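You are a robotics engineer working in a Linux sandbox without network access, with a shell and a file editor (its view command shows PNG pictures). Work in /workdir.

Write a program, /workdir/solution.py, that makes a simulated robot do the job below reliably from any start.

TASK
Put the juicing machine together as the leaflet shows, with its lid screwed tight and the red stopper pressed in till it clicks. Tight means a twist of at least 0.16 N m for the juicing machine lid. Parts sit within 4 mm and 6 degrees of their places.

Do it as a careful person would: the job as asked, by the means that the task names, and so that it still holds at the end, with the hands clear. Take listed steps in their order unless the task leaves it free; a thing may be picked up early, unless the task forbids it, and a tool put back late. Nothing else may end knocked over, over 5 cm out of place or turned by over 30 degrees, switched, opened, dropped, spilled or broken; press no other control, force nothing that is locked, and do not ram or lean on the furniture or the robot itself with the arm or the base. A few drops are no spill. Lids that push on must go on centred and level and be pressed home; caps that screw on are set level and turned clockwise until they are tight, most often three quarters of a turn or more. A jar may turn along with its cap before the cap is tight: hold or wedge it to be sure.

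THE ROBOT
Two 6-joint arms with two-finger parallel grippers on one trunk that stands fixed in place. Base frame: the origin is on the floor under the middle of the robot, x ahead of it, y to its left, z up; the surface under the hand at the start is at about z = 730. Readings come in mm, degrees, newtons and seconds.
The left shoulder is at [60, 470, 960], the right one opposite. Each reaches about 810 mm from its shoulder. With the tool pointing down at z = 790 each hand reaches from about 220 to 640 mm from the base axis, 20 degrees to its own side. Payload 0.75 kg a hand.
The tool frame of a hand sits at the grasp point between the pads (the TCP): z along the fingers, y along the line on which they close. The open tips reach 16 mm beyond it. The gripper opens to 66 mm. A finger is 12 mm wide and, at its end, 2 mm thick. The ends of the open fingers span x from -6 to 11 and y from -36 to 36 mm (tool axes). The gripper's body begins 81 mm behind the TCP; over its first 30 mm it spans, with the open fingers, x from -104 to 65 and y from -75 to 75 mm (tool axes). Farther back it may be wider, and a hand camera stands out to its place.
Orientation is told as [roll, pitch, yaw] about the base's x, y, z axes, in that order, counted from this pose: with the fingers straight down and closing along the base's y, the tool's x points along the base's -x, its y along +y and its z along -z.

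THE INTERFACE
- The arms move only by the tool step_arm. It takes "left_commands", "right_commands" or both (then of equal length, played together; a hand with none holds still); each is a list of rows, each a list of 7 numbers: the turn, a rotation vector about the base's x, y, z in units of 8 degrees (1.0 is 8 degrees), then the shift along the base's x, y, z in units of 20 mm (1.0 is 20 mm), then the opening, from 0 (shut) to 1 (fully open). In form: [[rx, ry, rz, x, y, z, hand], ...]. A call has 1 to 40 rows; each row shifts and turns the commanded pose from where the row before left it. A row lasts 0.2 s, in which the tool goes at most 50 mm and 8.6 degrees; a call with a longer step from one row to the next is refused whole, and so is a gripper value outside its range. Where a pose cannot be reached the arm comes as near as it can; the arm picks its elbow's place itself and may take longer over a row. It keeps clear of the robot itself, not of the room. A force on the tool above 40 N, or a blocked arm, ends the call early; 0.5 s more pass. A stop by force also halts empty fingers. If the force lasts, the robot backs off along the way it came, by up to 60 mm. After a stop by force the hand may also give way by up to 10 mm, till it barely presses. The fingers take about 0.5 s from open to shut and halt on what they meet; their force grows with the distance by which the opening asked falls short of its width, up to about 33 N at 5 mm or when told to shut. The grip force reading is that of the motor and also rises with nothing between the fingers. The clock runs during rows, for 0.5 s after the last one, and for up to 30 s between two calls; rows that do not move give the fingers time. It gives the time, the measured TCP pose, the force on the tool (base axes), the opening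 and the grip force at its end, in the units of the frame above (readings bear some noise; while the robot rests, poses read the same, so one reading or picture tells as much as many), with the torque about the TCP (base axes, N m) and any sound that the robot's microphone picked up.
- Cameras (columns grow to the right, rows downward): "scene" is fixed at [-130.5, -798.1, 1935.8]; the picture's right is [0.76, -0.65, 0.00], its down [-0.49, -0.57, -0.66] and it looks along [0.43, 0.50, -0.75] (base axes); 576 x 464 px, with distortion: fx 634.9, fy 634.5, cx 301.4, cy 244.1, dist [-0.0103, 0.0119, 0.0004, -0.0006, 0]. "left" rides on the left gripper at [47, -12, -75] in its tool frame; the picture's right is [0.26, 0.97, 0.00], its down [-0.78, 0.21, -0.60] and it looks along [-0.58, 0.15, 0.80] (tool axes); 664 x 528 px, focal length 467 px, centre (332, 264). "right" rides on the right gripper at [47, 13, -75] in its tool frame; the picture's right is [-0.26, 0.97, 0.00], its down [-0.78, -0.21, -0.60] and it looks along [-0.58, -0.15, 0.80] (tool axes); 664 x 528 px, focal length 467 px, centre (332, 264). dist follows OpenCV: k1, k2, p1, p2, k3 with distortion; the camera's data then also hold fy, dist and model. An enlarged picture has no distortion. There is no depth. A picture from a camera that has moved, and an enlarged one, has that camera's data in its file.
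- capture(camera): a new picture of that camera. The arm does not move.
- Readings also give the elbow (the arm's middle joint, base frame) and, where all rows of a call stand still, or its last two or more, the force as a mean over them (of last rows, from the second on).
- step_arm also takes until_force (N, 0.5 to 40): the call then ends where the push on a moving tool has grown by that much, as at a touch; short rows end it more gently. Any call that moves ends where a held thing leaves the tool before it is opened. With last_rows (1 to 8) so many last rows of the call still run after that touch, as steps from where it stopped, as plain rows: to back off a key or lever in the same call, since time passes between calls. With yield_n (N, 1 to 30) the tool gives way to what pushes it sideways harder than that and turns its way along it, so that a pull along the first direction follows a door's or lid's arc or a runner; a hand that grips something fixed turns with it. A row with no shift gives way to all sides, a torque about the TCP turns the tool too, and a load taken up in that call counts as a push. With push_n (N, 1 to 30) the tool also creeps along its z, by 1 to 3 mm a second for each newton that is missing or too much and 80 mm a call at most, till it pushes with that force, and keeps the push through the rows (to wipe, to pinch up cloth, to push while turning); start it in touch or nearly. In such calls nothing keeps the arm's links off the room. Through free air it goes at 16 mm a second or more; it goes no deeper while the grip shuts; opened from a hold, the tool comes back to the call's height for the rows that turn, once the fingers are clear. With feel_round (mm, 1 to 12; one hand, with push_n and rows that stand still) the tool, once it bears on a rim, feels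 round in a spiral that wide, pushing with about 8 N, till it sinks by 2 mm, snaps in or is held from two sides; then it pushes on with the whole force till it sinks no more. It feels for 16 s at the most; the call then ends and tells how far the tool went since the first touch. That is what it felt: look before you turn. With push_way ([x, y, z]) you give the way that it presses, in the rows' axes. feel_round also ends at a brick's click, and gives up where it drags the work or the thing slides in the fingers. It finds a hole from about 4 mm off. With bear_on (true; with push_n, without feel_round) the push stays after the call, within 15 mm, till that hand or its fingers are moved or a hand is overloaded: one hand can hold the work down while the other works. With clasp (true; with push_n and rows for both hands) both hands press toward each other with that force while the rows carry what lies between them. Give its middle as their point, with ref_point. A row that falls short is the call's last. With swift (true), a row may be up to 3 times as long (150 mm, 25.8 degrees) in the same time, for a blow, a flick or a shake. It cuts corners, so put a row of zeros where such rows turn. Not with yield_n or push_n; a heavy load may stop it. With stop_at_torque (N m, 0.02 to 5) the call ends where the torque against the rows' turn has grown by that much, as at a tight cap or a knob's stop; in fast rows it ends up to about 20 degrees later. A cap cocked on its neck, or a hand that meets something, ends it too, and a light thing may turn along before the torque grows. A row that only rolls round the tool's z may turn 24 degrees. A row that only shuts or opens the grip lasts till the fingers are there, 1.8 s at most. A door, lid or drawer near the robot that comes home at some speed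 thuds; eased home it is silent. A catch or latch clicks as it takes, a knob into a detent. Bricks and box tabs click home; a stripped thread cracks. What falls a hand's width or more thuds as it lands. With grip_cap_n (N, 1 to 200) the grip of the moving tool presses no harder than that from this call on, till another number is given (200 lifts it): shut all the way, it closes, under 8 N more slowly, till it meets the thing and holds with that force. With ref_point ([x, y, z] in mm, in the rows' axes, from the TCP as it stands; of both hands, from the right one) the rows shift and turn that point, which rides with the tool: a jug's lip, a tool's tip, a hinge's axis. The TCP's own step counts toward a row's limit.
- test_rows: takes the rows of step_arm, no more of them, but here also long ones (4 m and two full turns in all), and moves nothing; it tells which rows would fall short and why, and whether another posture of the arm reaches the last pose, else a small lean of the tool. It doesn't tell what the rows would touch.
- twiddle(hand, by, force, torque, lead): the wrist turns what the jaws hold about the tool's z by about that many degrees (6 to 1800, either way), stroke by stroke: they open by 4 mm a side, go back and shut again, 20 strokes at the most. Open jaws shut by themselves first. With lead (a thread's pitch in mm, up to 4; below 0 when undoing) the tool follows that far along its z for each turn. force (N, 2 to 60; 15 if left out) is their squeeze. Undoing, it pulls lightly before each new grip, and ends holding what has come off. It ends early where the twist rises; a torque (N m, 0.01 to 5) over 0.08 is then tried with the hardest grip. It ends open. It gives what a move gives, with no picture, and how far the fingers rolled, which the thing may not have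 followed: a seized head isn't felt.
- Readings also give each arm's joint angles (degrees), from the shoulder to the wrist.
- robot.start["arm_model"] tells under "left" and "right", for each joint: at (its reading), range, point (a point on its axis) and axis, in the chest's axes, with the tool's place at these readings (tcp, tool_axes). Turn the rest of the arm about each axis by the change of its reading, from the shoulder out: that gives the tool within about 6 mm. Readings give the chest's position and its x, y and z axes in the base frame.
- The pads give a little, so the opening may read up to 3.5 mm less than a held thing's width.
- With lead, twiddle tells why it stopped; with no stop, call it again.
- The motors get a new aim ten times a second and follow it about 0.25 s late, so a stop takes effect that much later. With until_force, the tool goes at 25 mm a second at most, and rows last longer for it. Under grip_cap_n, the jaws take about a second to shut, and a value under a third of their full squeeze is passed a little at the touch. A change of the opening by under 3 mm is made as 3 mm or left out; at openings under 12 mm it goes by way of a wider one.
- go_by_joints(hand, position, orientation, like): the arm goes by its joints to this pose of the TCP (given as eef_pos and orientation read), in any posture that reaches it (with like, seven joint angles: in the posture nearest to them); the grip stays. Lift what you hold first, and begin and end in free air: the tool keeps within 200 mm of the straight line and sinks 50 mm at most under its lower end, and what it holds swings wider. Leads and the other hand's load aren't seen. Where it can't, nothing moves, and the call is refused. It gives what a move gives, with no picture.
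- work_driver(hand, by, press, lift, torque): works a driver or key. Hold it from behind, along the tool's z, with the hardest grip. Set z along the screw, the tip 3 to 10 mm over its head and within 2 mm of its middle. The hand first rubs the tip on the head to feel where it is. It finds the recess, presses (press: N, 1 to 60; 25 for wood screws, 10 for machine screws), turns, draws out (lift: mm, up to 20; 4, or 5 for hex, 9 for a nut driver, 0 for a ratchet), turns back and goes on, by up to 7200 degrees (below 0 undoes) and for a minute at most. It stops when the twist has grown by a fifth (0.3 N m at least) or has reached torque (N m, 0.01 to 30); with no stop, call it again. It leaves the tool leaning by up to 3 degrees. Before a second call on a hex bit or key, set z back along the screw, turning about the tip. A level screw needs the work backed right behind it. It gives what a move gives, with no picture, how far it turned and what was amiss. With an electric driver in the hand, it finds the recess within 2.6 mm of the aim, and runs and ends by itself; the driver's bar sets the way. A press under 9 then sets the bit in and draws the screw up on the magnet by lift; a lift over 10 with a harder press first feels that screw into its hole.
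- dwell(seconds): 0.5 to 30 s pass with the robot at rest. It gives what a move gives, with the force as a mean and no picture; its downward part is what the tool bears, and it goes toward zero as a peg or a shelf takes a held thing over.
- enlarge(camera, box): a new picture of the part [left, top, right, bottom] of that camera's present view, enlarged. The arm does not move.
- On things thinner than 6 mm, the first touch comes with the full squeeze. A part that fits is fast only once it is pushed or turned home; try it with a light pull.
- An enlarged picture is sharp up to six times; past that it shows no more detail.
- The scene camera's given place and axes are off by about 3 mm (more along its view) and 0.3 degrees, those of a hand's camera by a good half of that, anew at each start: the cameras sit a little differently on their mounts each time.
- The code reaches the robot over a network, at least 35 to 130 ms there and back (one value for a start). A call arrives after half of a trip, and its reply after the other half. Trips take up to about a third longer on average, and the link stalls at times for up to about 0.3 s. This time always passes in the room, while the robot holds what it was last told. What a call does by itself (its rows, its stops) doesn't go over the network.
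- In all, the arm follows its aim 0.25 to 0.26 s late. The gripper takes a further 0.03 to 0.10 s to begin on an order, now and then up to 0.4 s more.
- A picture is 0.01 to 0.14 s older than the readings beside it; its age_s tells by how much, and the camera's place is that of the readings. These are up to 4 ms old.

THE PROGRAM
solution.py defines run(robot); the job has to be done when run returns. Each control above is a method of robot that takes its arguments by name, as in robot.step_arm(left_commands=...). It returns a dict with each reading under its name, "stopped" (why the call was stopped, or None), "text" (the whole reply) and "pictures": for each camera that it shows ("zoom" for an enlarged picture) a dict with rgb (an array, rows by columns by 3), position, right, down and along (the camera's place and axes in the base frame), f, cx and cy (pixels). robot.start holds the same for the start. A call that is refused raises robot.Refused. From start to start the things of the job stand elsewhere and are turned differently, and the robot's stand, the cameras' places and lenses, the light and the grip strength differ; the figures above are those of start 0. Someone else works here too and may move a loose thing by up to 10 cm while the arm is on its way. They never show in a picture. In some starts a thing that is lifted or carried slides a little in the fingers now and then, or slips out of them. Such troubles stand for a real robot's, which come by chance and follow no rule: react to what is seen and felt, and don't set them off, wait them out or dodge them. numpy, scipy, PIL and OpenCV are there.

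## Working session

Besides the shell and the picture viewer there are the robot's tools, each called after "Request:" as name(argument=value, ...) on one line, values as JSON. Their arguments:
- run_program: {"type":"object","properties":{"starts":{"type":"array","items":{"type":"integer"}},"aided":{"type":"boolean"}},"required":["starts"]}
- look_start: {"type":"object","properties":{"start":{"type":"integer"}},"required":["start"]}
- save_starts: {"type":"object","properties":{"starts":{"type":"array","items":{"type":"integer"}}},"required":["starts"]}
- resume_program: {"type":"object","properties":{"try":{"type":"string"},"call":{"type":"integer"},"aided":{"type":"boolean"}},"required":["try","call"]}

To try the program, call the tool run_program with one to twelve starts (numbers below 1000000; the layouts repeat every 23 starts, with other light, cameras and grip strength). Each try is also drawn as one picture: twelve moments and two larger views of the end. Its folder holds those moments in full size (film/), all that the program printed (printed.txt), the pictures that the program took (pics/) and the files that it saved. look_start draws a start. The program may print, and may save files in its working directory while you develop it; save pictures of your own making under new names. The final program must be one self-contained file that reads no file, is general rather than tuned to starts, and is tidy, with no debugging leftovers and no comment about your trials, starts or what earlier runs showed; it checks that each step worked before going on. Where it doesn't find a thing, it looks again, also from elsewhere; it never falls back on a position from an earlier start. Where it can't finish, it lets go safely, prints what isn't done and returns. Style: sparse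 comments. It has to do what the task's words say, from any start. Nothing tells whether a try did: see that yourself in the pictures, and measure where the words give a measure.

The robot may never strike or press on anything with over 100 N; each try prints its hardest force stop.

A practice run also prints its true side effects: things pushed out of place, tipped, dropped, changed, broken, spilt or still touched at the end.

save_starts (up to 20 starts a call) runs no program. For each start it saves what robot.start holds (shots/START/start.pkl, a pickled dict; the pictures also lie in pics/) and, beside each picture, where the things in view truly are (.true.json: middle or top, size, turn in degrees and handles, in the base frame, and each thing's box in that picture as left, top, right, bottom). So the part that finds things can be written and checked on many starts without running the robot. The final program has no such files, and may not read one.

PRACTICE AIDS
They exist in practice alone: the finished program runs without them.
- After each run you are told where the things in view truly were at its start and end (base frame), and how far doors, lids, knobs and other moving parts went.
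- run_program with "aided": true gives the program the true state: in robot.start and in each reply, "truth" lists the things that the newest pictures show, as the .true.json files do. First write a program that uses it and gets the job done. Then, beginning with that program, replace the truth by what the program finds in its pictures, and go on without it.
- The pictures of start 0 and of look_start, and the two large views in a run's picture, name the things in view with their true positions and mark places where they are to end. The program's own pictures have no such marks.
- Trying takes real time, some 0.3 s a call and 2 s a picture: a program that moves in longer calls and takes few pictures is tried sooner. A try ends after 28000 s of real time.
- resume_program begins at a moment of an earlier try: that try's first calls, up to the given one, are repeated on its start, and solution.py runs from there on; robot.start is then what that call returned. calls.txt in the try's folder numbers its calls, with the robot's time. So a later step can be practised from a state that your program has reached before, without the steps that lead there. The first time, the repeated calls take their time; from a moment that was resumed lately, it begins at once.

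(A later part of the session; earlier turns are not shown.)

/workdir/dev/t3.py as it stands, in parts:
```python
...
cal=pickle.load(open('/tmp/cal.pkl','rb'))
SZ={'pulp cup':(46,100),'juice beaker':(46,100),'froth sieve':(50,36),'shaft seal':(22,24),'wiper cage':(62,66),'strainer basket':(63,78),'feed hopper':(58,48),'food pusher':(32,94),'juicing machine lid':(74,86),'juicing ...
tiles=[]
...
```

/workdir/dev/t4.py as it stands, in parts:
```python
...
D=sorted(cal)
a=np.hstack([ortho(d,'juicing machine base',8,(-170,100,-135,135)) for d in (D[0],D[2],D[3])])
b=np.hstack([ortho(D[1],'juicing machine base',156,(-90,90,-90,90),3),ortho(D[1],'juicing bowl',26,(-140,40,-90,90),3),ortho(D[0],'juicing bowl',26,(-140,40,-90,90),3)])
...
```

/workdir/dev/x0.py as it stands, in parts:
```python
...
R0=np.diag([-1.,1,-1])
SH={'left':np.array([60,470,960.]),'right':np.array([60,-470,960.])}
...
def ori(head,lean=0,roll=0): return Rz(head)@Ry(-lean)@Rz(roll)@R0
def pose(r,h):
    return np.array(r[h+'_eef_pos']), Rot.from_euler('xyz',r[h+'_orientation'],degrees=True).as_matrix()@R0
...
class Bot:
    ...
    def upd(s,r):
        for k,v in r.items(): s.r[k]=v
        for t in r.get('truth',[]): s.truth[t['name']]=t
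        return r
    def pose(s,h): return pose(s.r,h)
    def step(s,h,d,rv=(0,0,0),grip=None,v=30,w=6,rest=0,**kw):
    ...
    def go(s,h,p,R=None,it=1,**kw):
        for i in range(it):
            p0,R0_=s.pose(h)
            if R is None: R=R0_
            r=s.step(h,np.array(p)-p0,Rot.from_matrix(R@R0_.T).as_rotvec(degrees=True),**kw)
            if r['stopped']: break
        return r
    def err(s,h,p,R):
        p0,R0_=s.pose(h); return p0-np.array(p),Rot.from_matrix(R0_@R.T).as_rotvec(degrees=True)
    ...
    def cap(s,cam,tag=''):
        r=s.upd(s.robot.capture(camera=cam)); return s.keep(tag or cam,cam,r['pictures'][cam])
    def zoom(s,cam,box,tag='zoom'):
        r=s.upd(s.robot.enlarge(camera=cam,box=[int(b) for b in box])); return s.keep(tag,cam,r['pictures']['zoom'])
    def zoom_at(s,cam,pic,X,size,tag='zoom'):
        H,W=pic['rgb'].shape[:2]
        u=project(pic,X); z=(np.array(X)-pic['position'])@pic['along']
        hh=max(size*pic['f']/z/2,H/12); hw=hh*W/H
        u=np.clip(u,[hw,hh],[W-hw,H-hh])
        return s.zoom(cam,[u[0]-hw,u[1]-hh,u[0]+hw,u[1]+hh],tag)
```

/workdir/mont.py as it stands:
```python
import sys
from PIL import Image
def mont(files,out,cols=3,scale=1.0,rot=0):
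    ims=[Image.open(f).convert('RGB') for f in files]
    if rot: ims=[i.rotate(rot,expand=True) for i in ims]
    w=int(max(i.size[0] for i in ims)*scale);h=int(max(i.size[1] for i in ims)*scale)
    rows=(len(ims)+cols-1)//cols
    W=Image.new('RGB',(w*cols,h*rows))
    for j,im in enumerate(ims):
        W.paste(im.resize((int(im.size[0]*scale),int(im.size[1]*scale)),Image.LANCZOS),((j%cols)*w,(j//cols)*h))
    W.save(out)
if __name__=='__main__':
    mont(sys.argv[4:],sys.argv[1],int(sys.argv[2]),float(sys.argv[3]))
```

View /tmp/a.png

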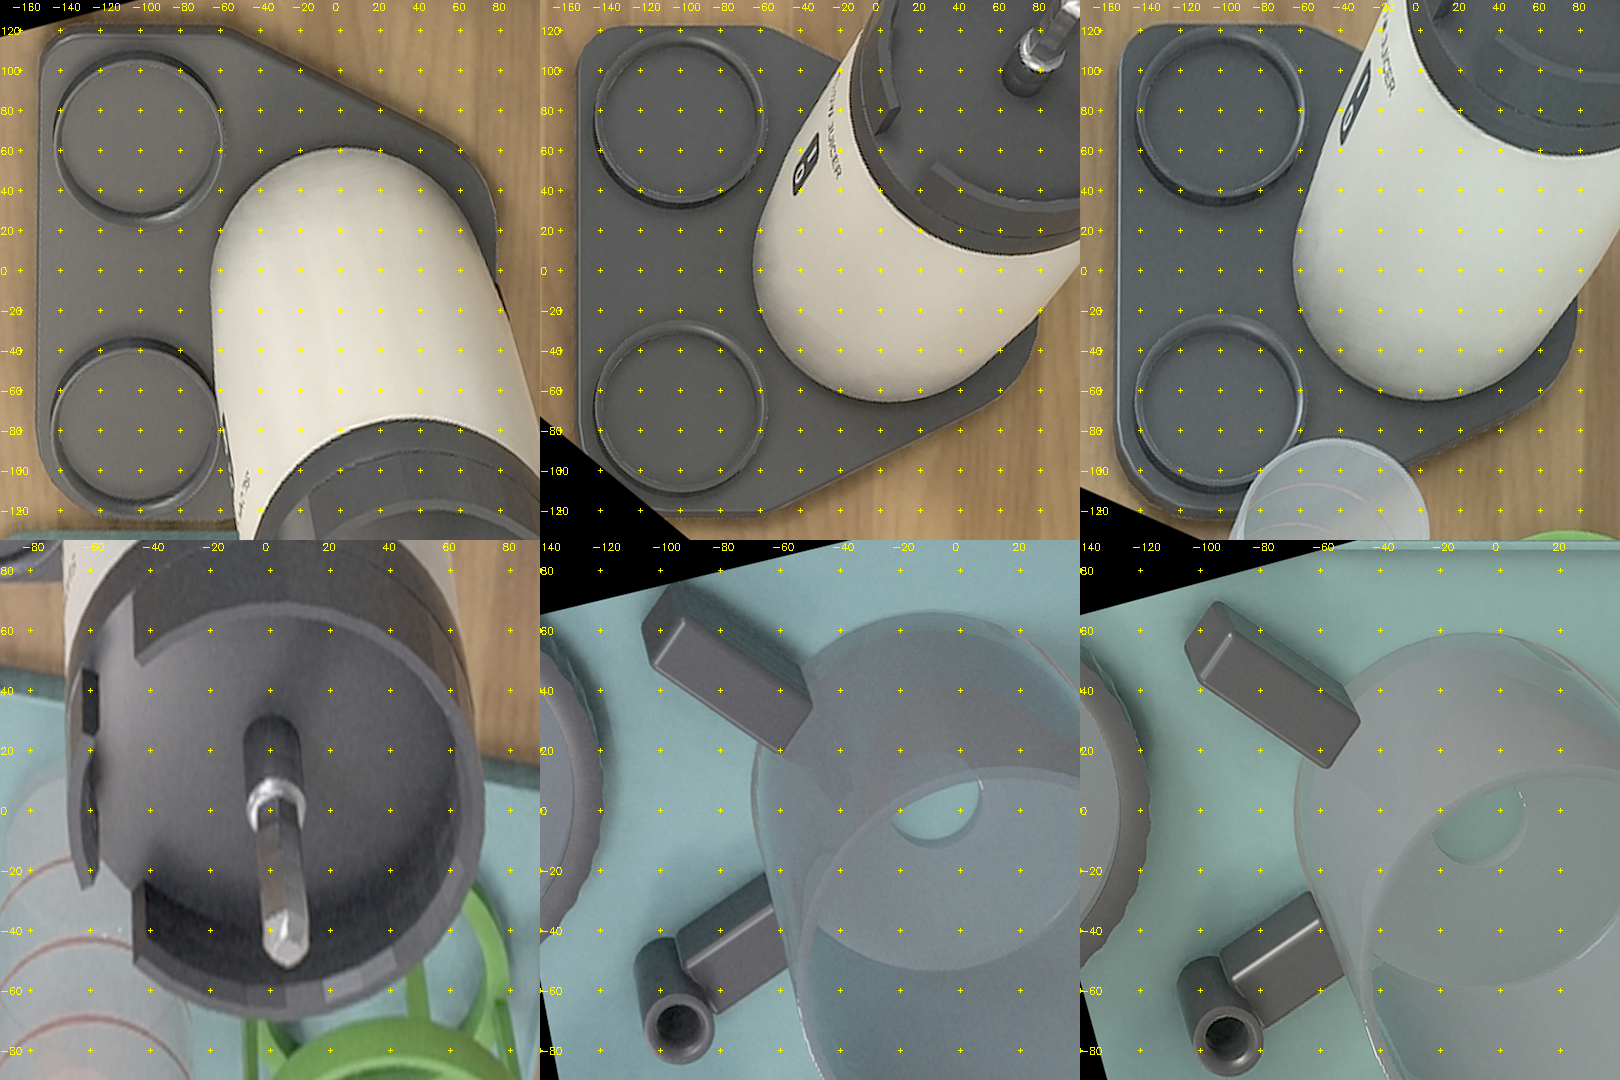

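```bash
cd /workdir; cat > solution.py <<'E'
import sys; sys.path.insert(0,'/workdir/dev')
from x0 import *
CAM={'left':np.array([47,-12,-75.]),'right':np.array([47,13,-75.])}
def run(robot):
    b=Bot(robot); rng=np.random.default_rng(int(b.truth['wiper cage']['centre'][0]))
    for h,sg in (('left',1),('right',-1)):
        b.go(h,[170,sg*190,1020],ori(-sg*60))
    pic=b.cap('scene')
    for n,t in list(b.truth.items()):
        if 'leaflet' in n or 'tray' in n: continue
        b.zoom_at('scene',pic,t['centre'],np.linalg.norm(t['size'])*0.9,n.replace(' ','_'))
    base=np.array(b.truth['juicing machine base']['centre'])
    for h,sg in (('left',1),('right',-1)):
        things=[t for n,t in b.truth.items() if 'leaflet' not in n and 'tray' not in n and 'stopper' not in n and (t['centre'][1]*sg>110 or 'base' in n)]
        k=0
        while k<36:
            t=things[k%len(things)]; c=np.array(t['centre'])
            if 'base' in t['name']: c=c+[rng.uniform(-80,30),rng.uniform(-50,50),rng.uniform(-60,60)]
            d=c-SH[h]; head=np.degrees(np.arctan2(d[1],d[0]))+rng.uniform(-40,40)
            R=ori(head,rng.uniform(-10,45),rng.uniform(-100,100) if k%3==2 else rng.uniform(-30,30))
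            look=R@np.array([-.42,.13*sg,.9]); p=c-look*rng.uniform(190,330)-R@CAM[h]
            w=p-200*R[:,2]
            low=990 if np.hypot(*(p-base)[:2])<260 or np.hypot(*(w-base)[:2])<200 else 880
            if not(250<np.linalg.norm(w-SH[h])<585) or p[2]<low or p[0]>560 or p[0]<200 or w[0]<100 or p[1]*sg<-10 or abs(p[1])>560: continue
            k+=1
            p0,_=b.pose(h)
            if min(p0[2],p[2])<990: 
                b.go(h,[p0[0],p0[1],max(p0[2],990)],v=45); b.go(h,[p[0],p[1],max(p[2],990)],R,v=45,w=8)
            b.go(h,p,R,rest=1); b.cap(h)
            if k%6==0:
                b.step(h,rng.normal(size=3)*4,grip=rng.choice([1,.5,.25,0.]),rest=3); b.cap(h); b.grip[h]=1.
            if k%12==0: b.zoom(h,[0,0,664,528],h+'full')
        p0,_=b.pose(h); b.go(h,[p0[0],p0[1],1020]); b.go(h,[170,sg*190,1020],ori(-sg*60))
E
```

```text
(no output)
```

Request:
run_program(starts=[11,15,18,7], aided=true)

```text
start 11: the program ran to its end; ended at 362 s after 332 calls; force stops 0; side effects: none; picture: runs/009_start11/film.png
truly, at the start (base frame, mm): juicing machine base middle [508.0, 33.0, 823.0], turned -90.0 degrees; pulp cup middle [435.0, -379.0, 782.0], turned -100.0 degrees; juice beaker middle [520.0, -165.0, 782.0], turned -90.0 degrees; froth sieve middle [435.0, -265.0, 750.0], turned -90.0 degrees; juicing bowl middle [619.0, 430.0, 777.0], turned -90.0 degrees; shaft seal middle [420.0, -155.0, 744.0], turned -90.0 degrees; wiper cage middle [645.0, -190.0, 766.0], turned -90.0 degrees; strainer basket middle [647.0, -380.0, 772.0], turned -28.0 degrees; juicing auger middle [523.0, 275.0, 775.0], turned -90.0 degrees; feed hopper middle [648.0, 275.0, 757.0], turned -90.0 degrees; food pusher middle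 [257.0, 220.0, 775.0], turned -54.0 degrees; juicing machine lid middle [453.0, 438.0, 775.0], turned -90.0 degrees; spout stopper middle [260.0, -190.0, 741.0], turned -121.0 degrees; juicing machine fittings tray middle [545.0, -265.0, 734.0], turned -90.0 degrees
truly, at the end (base frame, mm): juicing machine base middle [508.0, 33.0, 823.0], turned -90.0 degrees; pulp cup middle [435.0, -379.0, 782.0], turned -100.0 degrees; juice beaker middle [520.0, -165.0, 782.0], turned -90.0 degrees; froth sieve middle [435.0, -265.0, 750.0], turned -90.0 degrees; juicing bowl middle [619.0, 430.0, 777.0], turned -90.0 degrees; shaft seal middle [420.0, -155.0, 744.0], turned -90.0 degrees; wiper cage middle [645.0, -190.0, 766.0], turned -90.0 degrees; strainer basket middle [647.0, -380.0, 772.0], turned -28.0 degrees; juicing auger middle [523.0, 275.0, 775.0], turned -90.0 degrees; feed hopper middle [648.0, 275.0, 757.0], turned -90.0 degrees; food pusher middle [257.0, 220.0, 775.0], turned -54.0 degrees; juicing machine lid middle [453.0, 438.0, 775.0], turned -90.0 degrees; spout stopper middle [260.0, -190.0, 741.0], turned -121.0 degrees

start 15: the program ran to its end; ended at 372 s after 334 calls; force stops 0; side effects: none; picture: runs/009_start15/film.png
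truly, at the start (base frame, mm): juicing machine base middle [535.0, -50.0, 823.0], turned -84.0 degrees; pulp cup middle [520.0, -486.0, 782.0], turned -95.0 degrees; juice beaker middle [538.0, -287.0, 782.0], turned -95.0 degrees; froth sieve middle [417.0, -345.0, 750.0], turned -73.0 degrees; juicing bowl middle [604.0, 330.0, 777.0], turned -90.0 degrees; shaft seal middle [542.0, -370.0, 744.0], turned 82.0 degrees; wiper cage middle [660.0, -323.0, 766.0], turned -95.0 degrees; strainer basket middle [647.0, -472.0, 772.0], turned -95.0 degrees; juicing auger middle [507.0, 175.0, 775.0], turned -90.0 degrees; feed hopper middle [632.0, 175.0, 757.0], turned -90.0 degrees; food pusher middle [404.0, 196.0, 780.0], turned -90.0 degrees; juicing machine lid middle [438.0, 339.0, 775.0], turned -90.0 degrees; spout stopper middle [259.0, -383.0, 741.0], turned 104.0 degrees; juicing machine parts tray middle [530.0, 265.0, 734.0], turned -90.0 degrees; juicing machine fittings tray middle [554.0, -389.0, 734.0], turned -95.0 degrees
truly, at the end (base frame, mm): juicing machine base middle [535.0, -50.0, 823.0], turned -84.0 degrees; pulp cup middle [454.0, -430.0, 782.0], turned -95.0 degrees; juice beaker middle [538.0, -287.0, 782.0], turned -95.0 degrees; froth sieve middle [417.0, -345.0, 750.0], turned -73.0 degrees; juicing bowl middle [604.0, 330.0, 777.0], turned -90.0 degrees; shaft seal middle [542.0, -370.0, 744.0], turned 82.0 degrees; wiper cage middle [660.0, -323.0, 766.0], turned -95.0 degrees; strainer basket middle [647.0, -472.0, 772.0], turned -95.0 degrees; juicing auger middle [507.0, 175.0, 775.0], turned -90.0 degrees; feed hopper middle [632.0, 175.0, 757.0], turned -90.0 degrees; food pusher middle [404.0, 196.0, 780.0], turned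 -90.0 degrees; juicing machine lid middle [438.0, 339.0, 775.0], turned -90.0 degrees; spout stopper middle [259.0, -383.0, 741.0], turned 104.0 degrees

start 18: the program ran to its end; ended at 390 s after 332 calls; force stops 0; side effects: none; picture: runs/009_start18/film.png
truly, at the start (base frame, mm): juicing machine base middle [534.0, 56.0, 823.0], turned -89.0 degrees; pulp cup middle [541.0, -413.0, 782.0], turned -88.0 degrees; juice beaker middle [535.0, -213.0, 782.0], turned -88.0 degrees; froth sieve middle [453.0, -316.0, 750.0], turned -88.0 degrees; juicing bowl middle [608.0, 465.0, 777.0], turned -89.0 degrees; shaft seal middle [290.0, -153.0, 740.0], turned -43.0 degrees; wiper cage middle [661.0, -235.0, 766.0], turned -88.0 degrees; strainer basket middle [665.0, -385.0, 772.0], turned -88.0 degrees; juicing auger middle [514.0, 309.0, 775.0], turned -89.0 degrees; feed hopper middle [639.0, 310.0, 757.0], turned -89.0 degrees; food pusher middle [416.0, 349.0, 780.0], turned -161.0 degrees; juicing machine lid middle [442.0, 471.0, 775.0], turned -89.0 degrees; spout stopper middle [449.0, -392.0, 746.0], turned -129.0 degrees; juicing machine fittings tray middle [563.0, -313.0, 734.0], turned -88.0 degrees
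truly, at the end (base frame, mm): juicing machine base middle [534.0, 56.0, 823.0], turned -89.0 degrees; pulp cup middle [541.0, -413.0, 782.0], turned -88.0 degrees; juice beaker middle [535.0, -213.0, 782.0], turned -88.0 degrees; froth sieve middle [453.0, -316.0, 750.0], turned -88.0 degrees; juicing bowl middle [608.0, 465.0, 777.0], turned -89.0 degrees; shaft seal middle [290.0, -153.0, 740.0], turned -43.0 degrees; wiper cage middle [661.0, -235.0, 766.0], turned -88.0 degrees; strainer basket middle [665.0, -385.0, 772.0], turned -88.0 degrees; juicing auger middle [514.0, 309.0, 775.0], turned -89.0 degrees; feed hopper middle [639.0, 310.0, 757.0], turned -89.0 degrees; food pusher middle [416.0, 349.0, 780.0], turned -161.0 degrees; juicing machine lid middle [442.0, 471.0, 775.0], turned -89.0 degrees; spout stopper middle [449.0, -392.0, 746.0], turned -129.0 degrees

start 7: the program ran to its end; ended at 367 s after 332 calls; force stops 0; side effects: none; picture: runs/009_start7/film.png
truly, at the start (base frame, mm): juicing machine base middle [507.0, 45.0, 823.0], turned -88.0 degrees; pulp cup middle [518.0, -380.0, 782.0], turned -94.0 degrees; juice beaker middle [531.0, -181.0, 782.0], turned -94.0 degrees; froth sieve middle [300.0, -164.0, 745.0], turned -30.0 degrees; juicing bowl middle [614.0, 420.0, 777.0], turned -94.0 degrees; shaft seal middle [448.0, -180.0, 744.0], turned 92.0 degrees; wiper cage middle [654.0, -214.0, 766.0], turned -94.0 degrees; strainer basket middle [645.0, -363.0, 772.0], turned -94.0 degrees; juicing auger middle [507.0, 272.0, 775.0], turned -94.0 degrees; feed hopper middle [632.0, 263.0, 757.0], turned -94.0 degrees; food pusher middle [414.0, 312.0, 780.0], turned -11.0 degrees; juicing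 machine lid middle [449.0, 439.0, 775.0], turned -94.0 degrees; spout stopper middle [423.0, -415.0, 746.0], turned 22.0 degrees; juicing machine fittings tray middle [550.0, -282.0, 734.0], turned -94.0 degrees; juicing machine parts tray middle [535.0, 360.0, 734.0], turned -94.0 degrees
truly, at the end (base frame, mm): juicing machine base middle [507.0, 45.0, 823.0], turned -88.0 degrees; pulp cup middle [518.0, -380.0, 782.0], turned -94.0 degrees; juice beaker middle [531.0, -181.0, 782.0], turned -94.0 degrees; froth sieve middle [300.0, -164.0, 745.0], turned -30.0 degrees; juicing bowl middle [614.0, 420.0, 777.0], turned -94.0 degrees; shaft seal middle [448.0, -180.0, 744.0], turned 92.0 degrees; wiper cage middle [654.0, -214.0, 766.0], turned -94.0 degrees; strainer basket middle [645.0, -363.0, 772.0], turned -94.0 degrees; juicing auger middle [507.0, 272.0, 775.0], turned -94.0 degrees; feed hopper middle [632.0, 263.0, 757.0], turned -94.0 degrees; food pusher middle [414.0, 312.0, 780.0], turned -11.0 degrees; juicing machine lid middle [449.0, 439.0, 775.0], turned -94.0 degrees; spout stopper middle [423.0, -415.0, 746.0], turned 22.0 degrees
```

```bash
cd /workdir; python3 mont.py /tmp/a.png 4 0.7 $(ls runs/009_start18/k0*.png | sed -n '15~4p' | head -20)
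```

```text
(no output)
```

View /tmp/a.png

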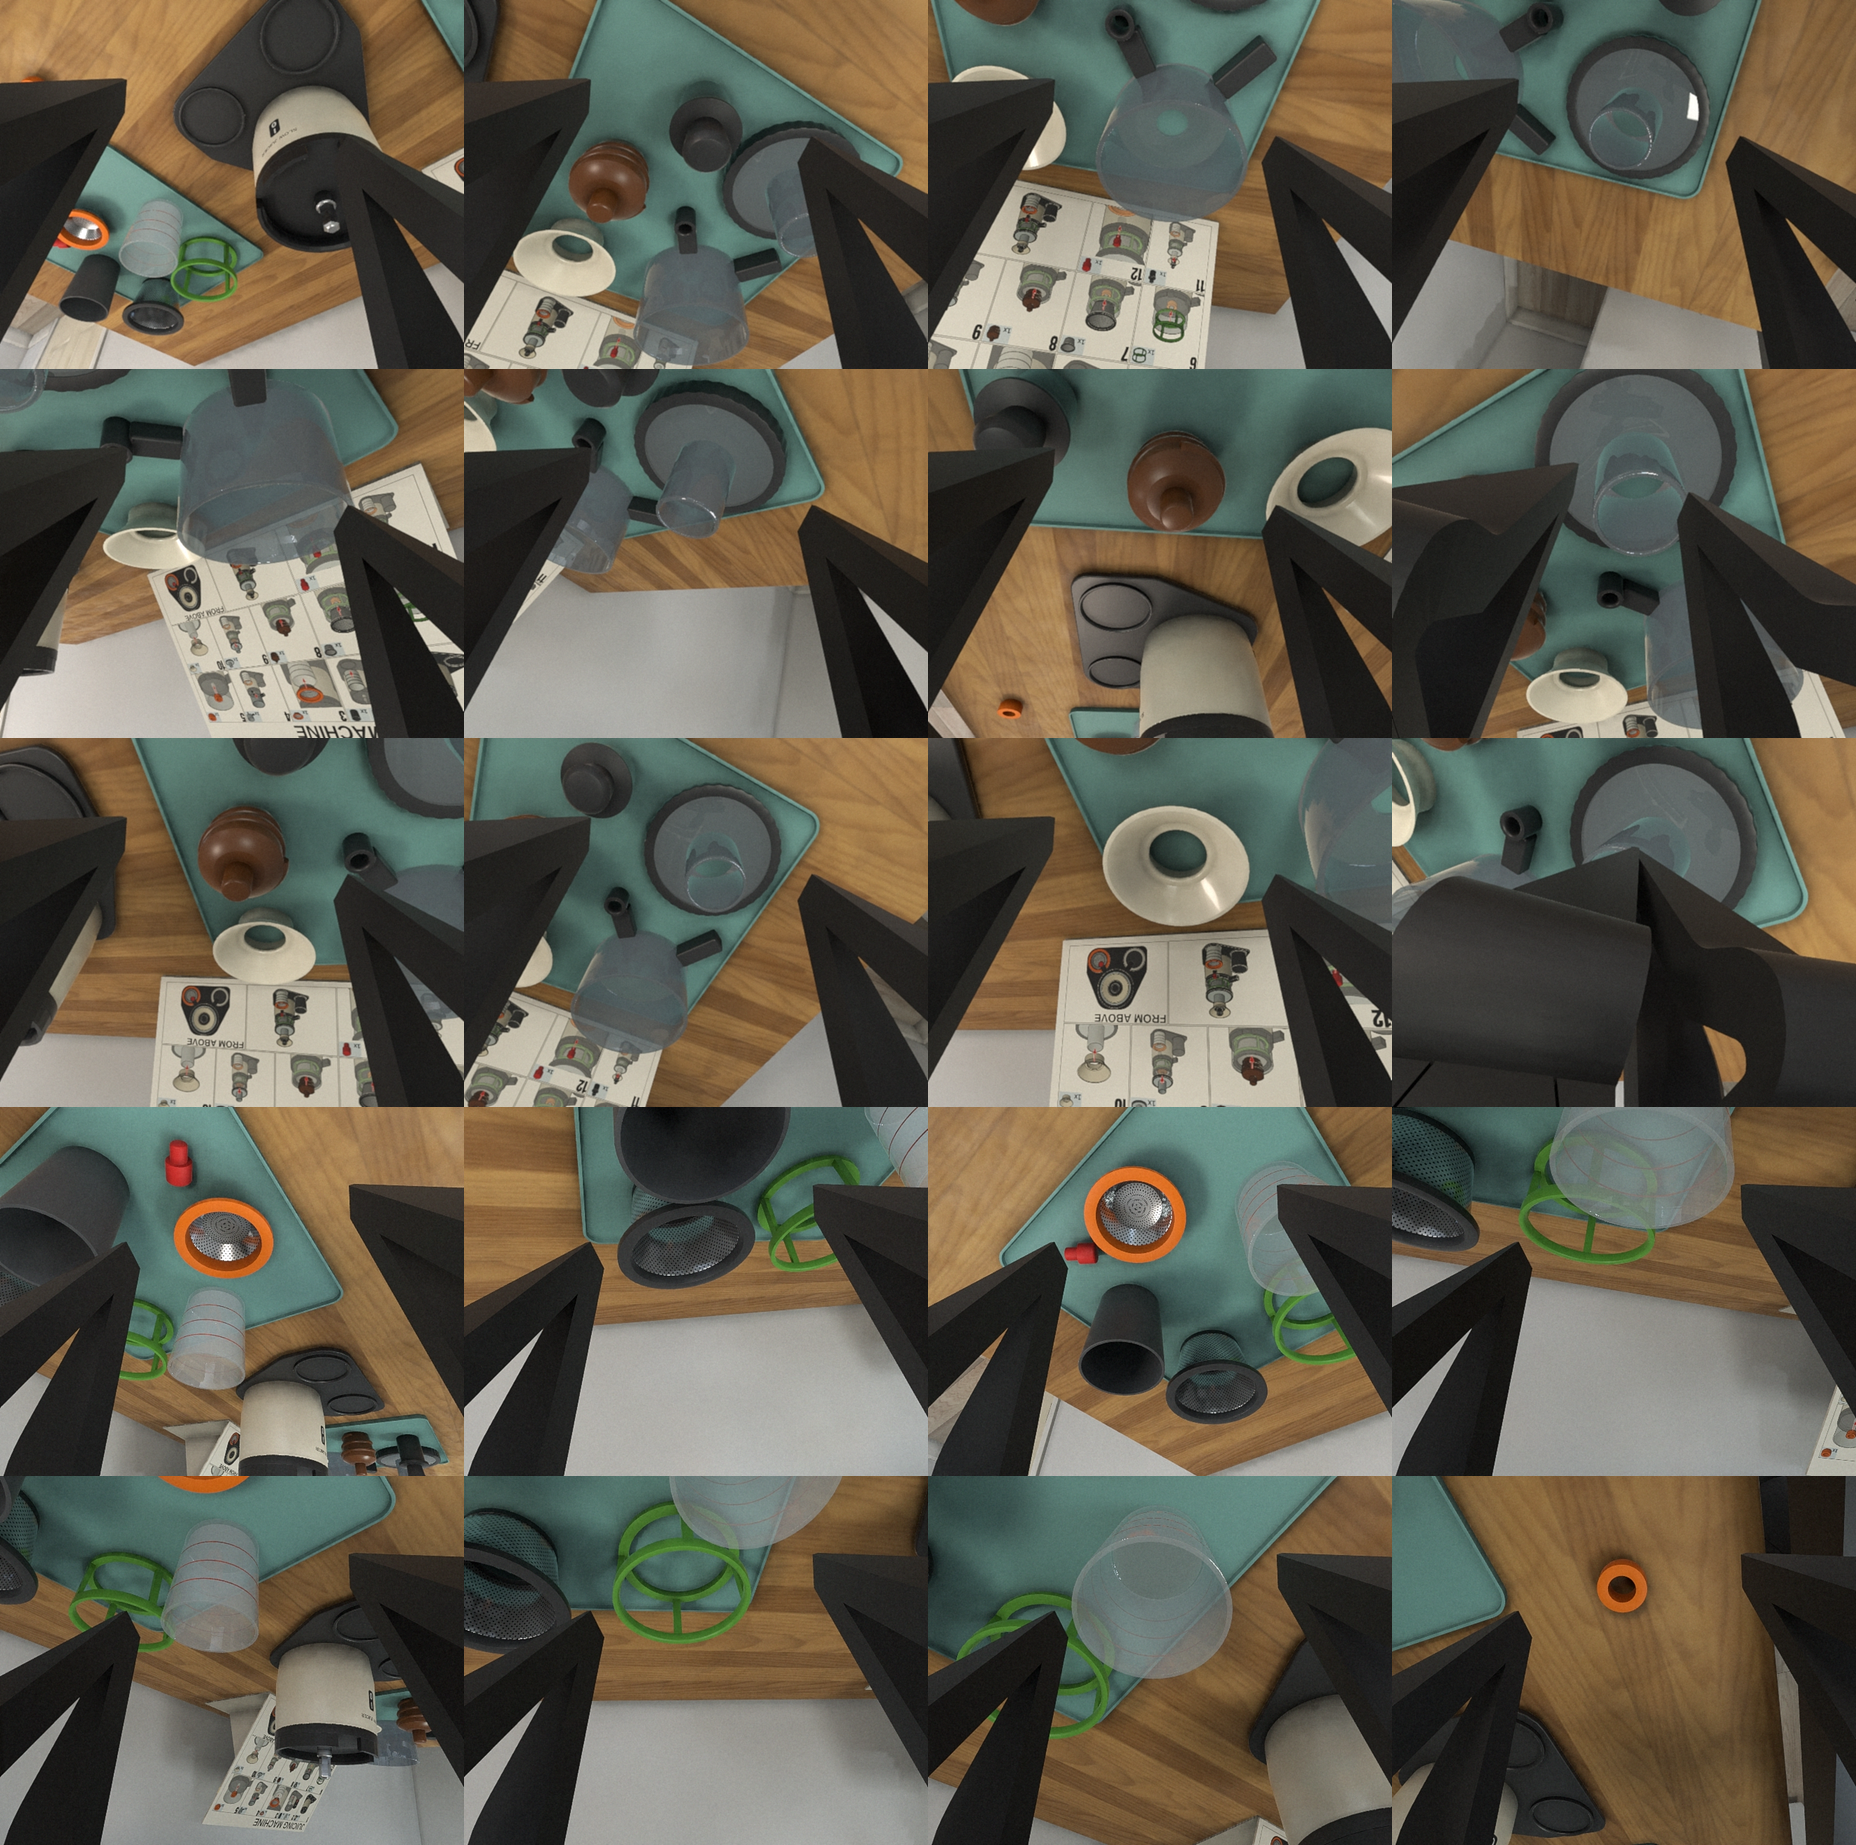

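```bash
cd /workdir; cat > solution.py <<'E'
import sys; sys.path.insert(0,'/workdir/dev')
from x0 import *
def run(robot):
    b=Bot(robot); h='right'
    b.go('left',[170,250,1020],ori(-60))
    c=robot.start['pictures']['scene']
    p=np.array([430,-200,1060.]); v=p-c['position']; v/=np.linalg.norm(v)
    z=np.cross(v,[0,0,1]); z/=np.linalg.norm(z)
    if z[0]<0: z=-z
    # tool z across the view
    for name,roll in (('a',0),('b',90),('c',-90)):
        x=v if roll==0 else np.cross(z,v)*np.sign(roll)
        R=np.stack([x,np.cross(z,x),z],1)
        r=b.upd(robot.go_by_joints(hand=h,position=list(p),orientation=list(Rot.from_matrix(R@R0).as_euler('xyz',degrees=True))))
        b.go(h,p,R,it=2)
        print(b.err(h,p,R),r[h+'_joint angles'])
        for g in ((1,0) if roll==0 else (0,)):
            b.step(h,[0,0,0],grip=g,rest=2)
            b.zoom_at('scene',c,p-z*75,240,name+str(g))
            if roll==0:
                b.zoom_at('scene',c,p-z*15,100,name+str(g)+'z'); b.cap(h)
E
```

```text
(no output)
```

Request:
run_program(starts=[20])

```text
start 20: the program ran to its end; ended at 23 s after 22 calls; force stops 0; side effects: none; picture: runs/010_start20/film.png
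truly, at the start (base frame, mm): juicing machine base middle [450.0, -9.0, 823.0], turned -89.0 degrees; pulp cup middle [477.0, -439.0, 782.0], turned -88.0 degrees; juice beaker middle [470.0, -239.0, 782.0], turned -88.0 degrees; froth sieve middle [389.0, -342.0, 750.0], turned -88.0 degrees; juicing bowl middle [564.0, 376.0, 777.0], turned -88.0 degrees; shaft seal middle [264.0, -459.0, 740.0], turned 168.0 degrees; wiper cage middle [596.0, -260.0, 766.0], turned -88.0 degrees; strainer basket middle [601.0, -410.0, 772.0], turned -88.0 degrees; juicing auger middle [473.0, 218.0, 775.0], turned -88.0 degrees; feed hopper middle [598.0, 222.0, 757.0], turned -88.0 degrees; food pusher middle [389.0, 216.0, 780.0], turned 0.0 degrees; juicing machine lid middle [398.0, 379.0, 775.0], turned -88.0 degrees; spout stopper middle [360.0, -481.0, 746.0], turned -96.0 degrees; juicing machine fittings tray middle [499.0, -338.0, 734.0], turned -88.0 degrees; juicing machine parts tray middle [492.0, 309.0, 734.0], turned -88.0 degrees
truly, at the end (base frame, mm): juicing machine base middle [450.0, -9.0, 823.0], turned -89.0 degrees; pulp cup middle [477.0, -439.0, 782.0], turned -88.0 degrees; juice beaker middle [470.0, -239.0, 782.0], turned -88.0 degrees; froth sieve middle [389.0, -342.0, 750.0], turned -88.0 degrees; juicing bowl middle [564.0, 376.0, 777.0], turned -88.0 degrees; shaft seal middle [264.0, -459.0, 740.0], turned 168.0 degrees; wiper cage middle [596.0, -260.0, 766.0], turned -88.0 degrees; strainer basket middle [601.0, -410.0, 772.0], turned -88.0 degrees; juicing auger middle [473.0, 218.0, 775.0], turned -88.0 degrees; feed hopper middle [598.0, 222.0, 757.0], turned -88.0 degrees; food pusher middle [389.0, 216.0, 780.0], turned 0.0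 degrees; juicing machine lid middle [398.0, 379.0, 775.0], turned -88.0 degrees; spout stopper middle [360.0, -481.0, 746.0], turned -96.0 degrees; juicing machine fittings tray middle [499.0, -338.0, 734.0], turned -88.0 degrees; juicing machine parts tray middle [492.0, 309.0, 734.0], turned -88.0 degrees
(array([ 0.8,  1.3, -1.1]), array([ 0.06, -0.04, -0.04])) [61.6, 25.7, 0.0, 94.4, -85.0, 97.7, 152.4]
(array([ 0.2,  0.2, -3.9]), array([-0.95,  0.62,  0.  ])) [61.6, 25.8, 0.0, 93.6, -85.3, 97.9, -117.0]
(array([ 0. ,  0.3, -2.9]), array([-0.31,  0.13, -0.1 ])) [61.6, 25.8, 0.0, 93.8, -85.3, 97.9, 62.1]
```

```bash
cd /workdir; python3 mont.py /tmp/a.png 3 1 $(ls runs/010_start20/k0*.png | grep -v right)
```

```text
(no output)
```

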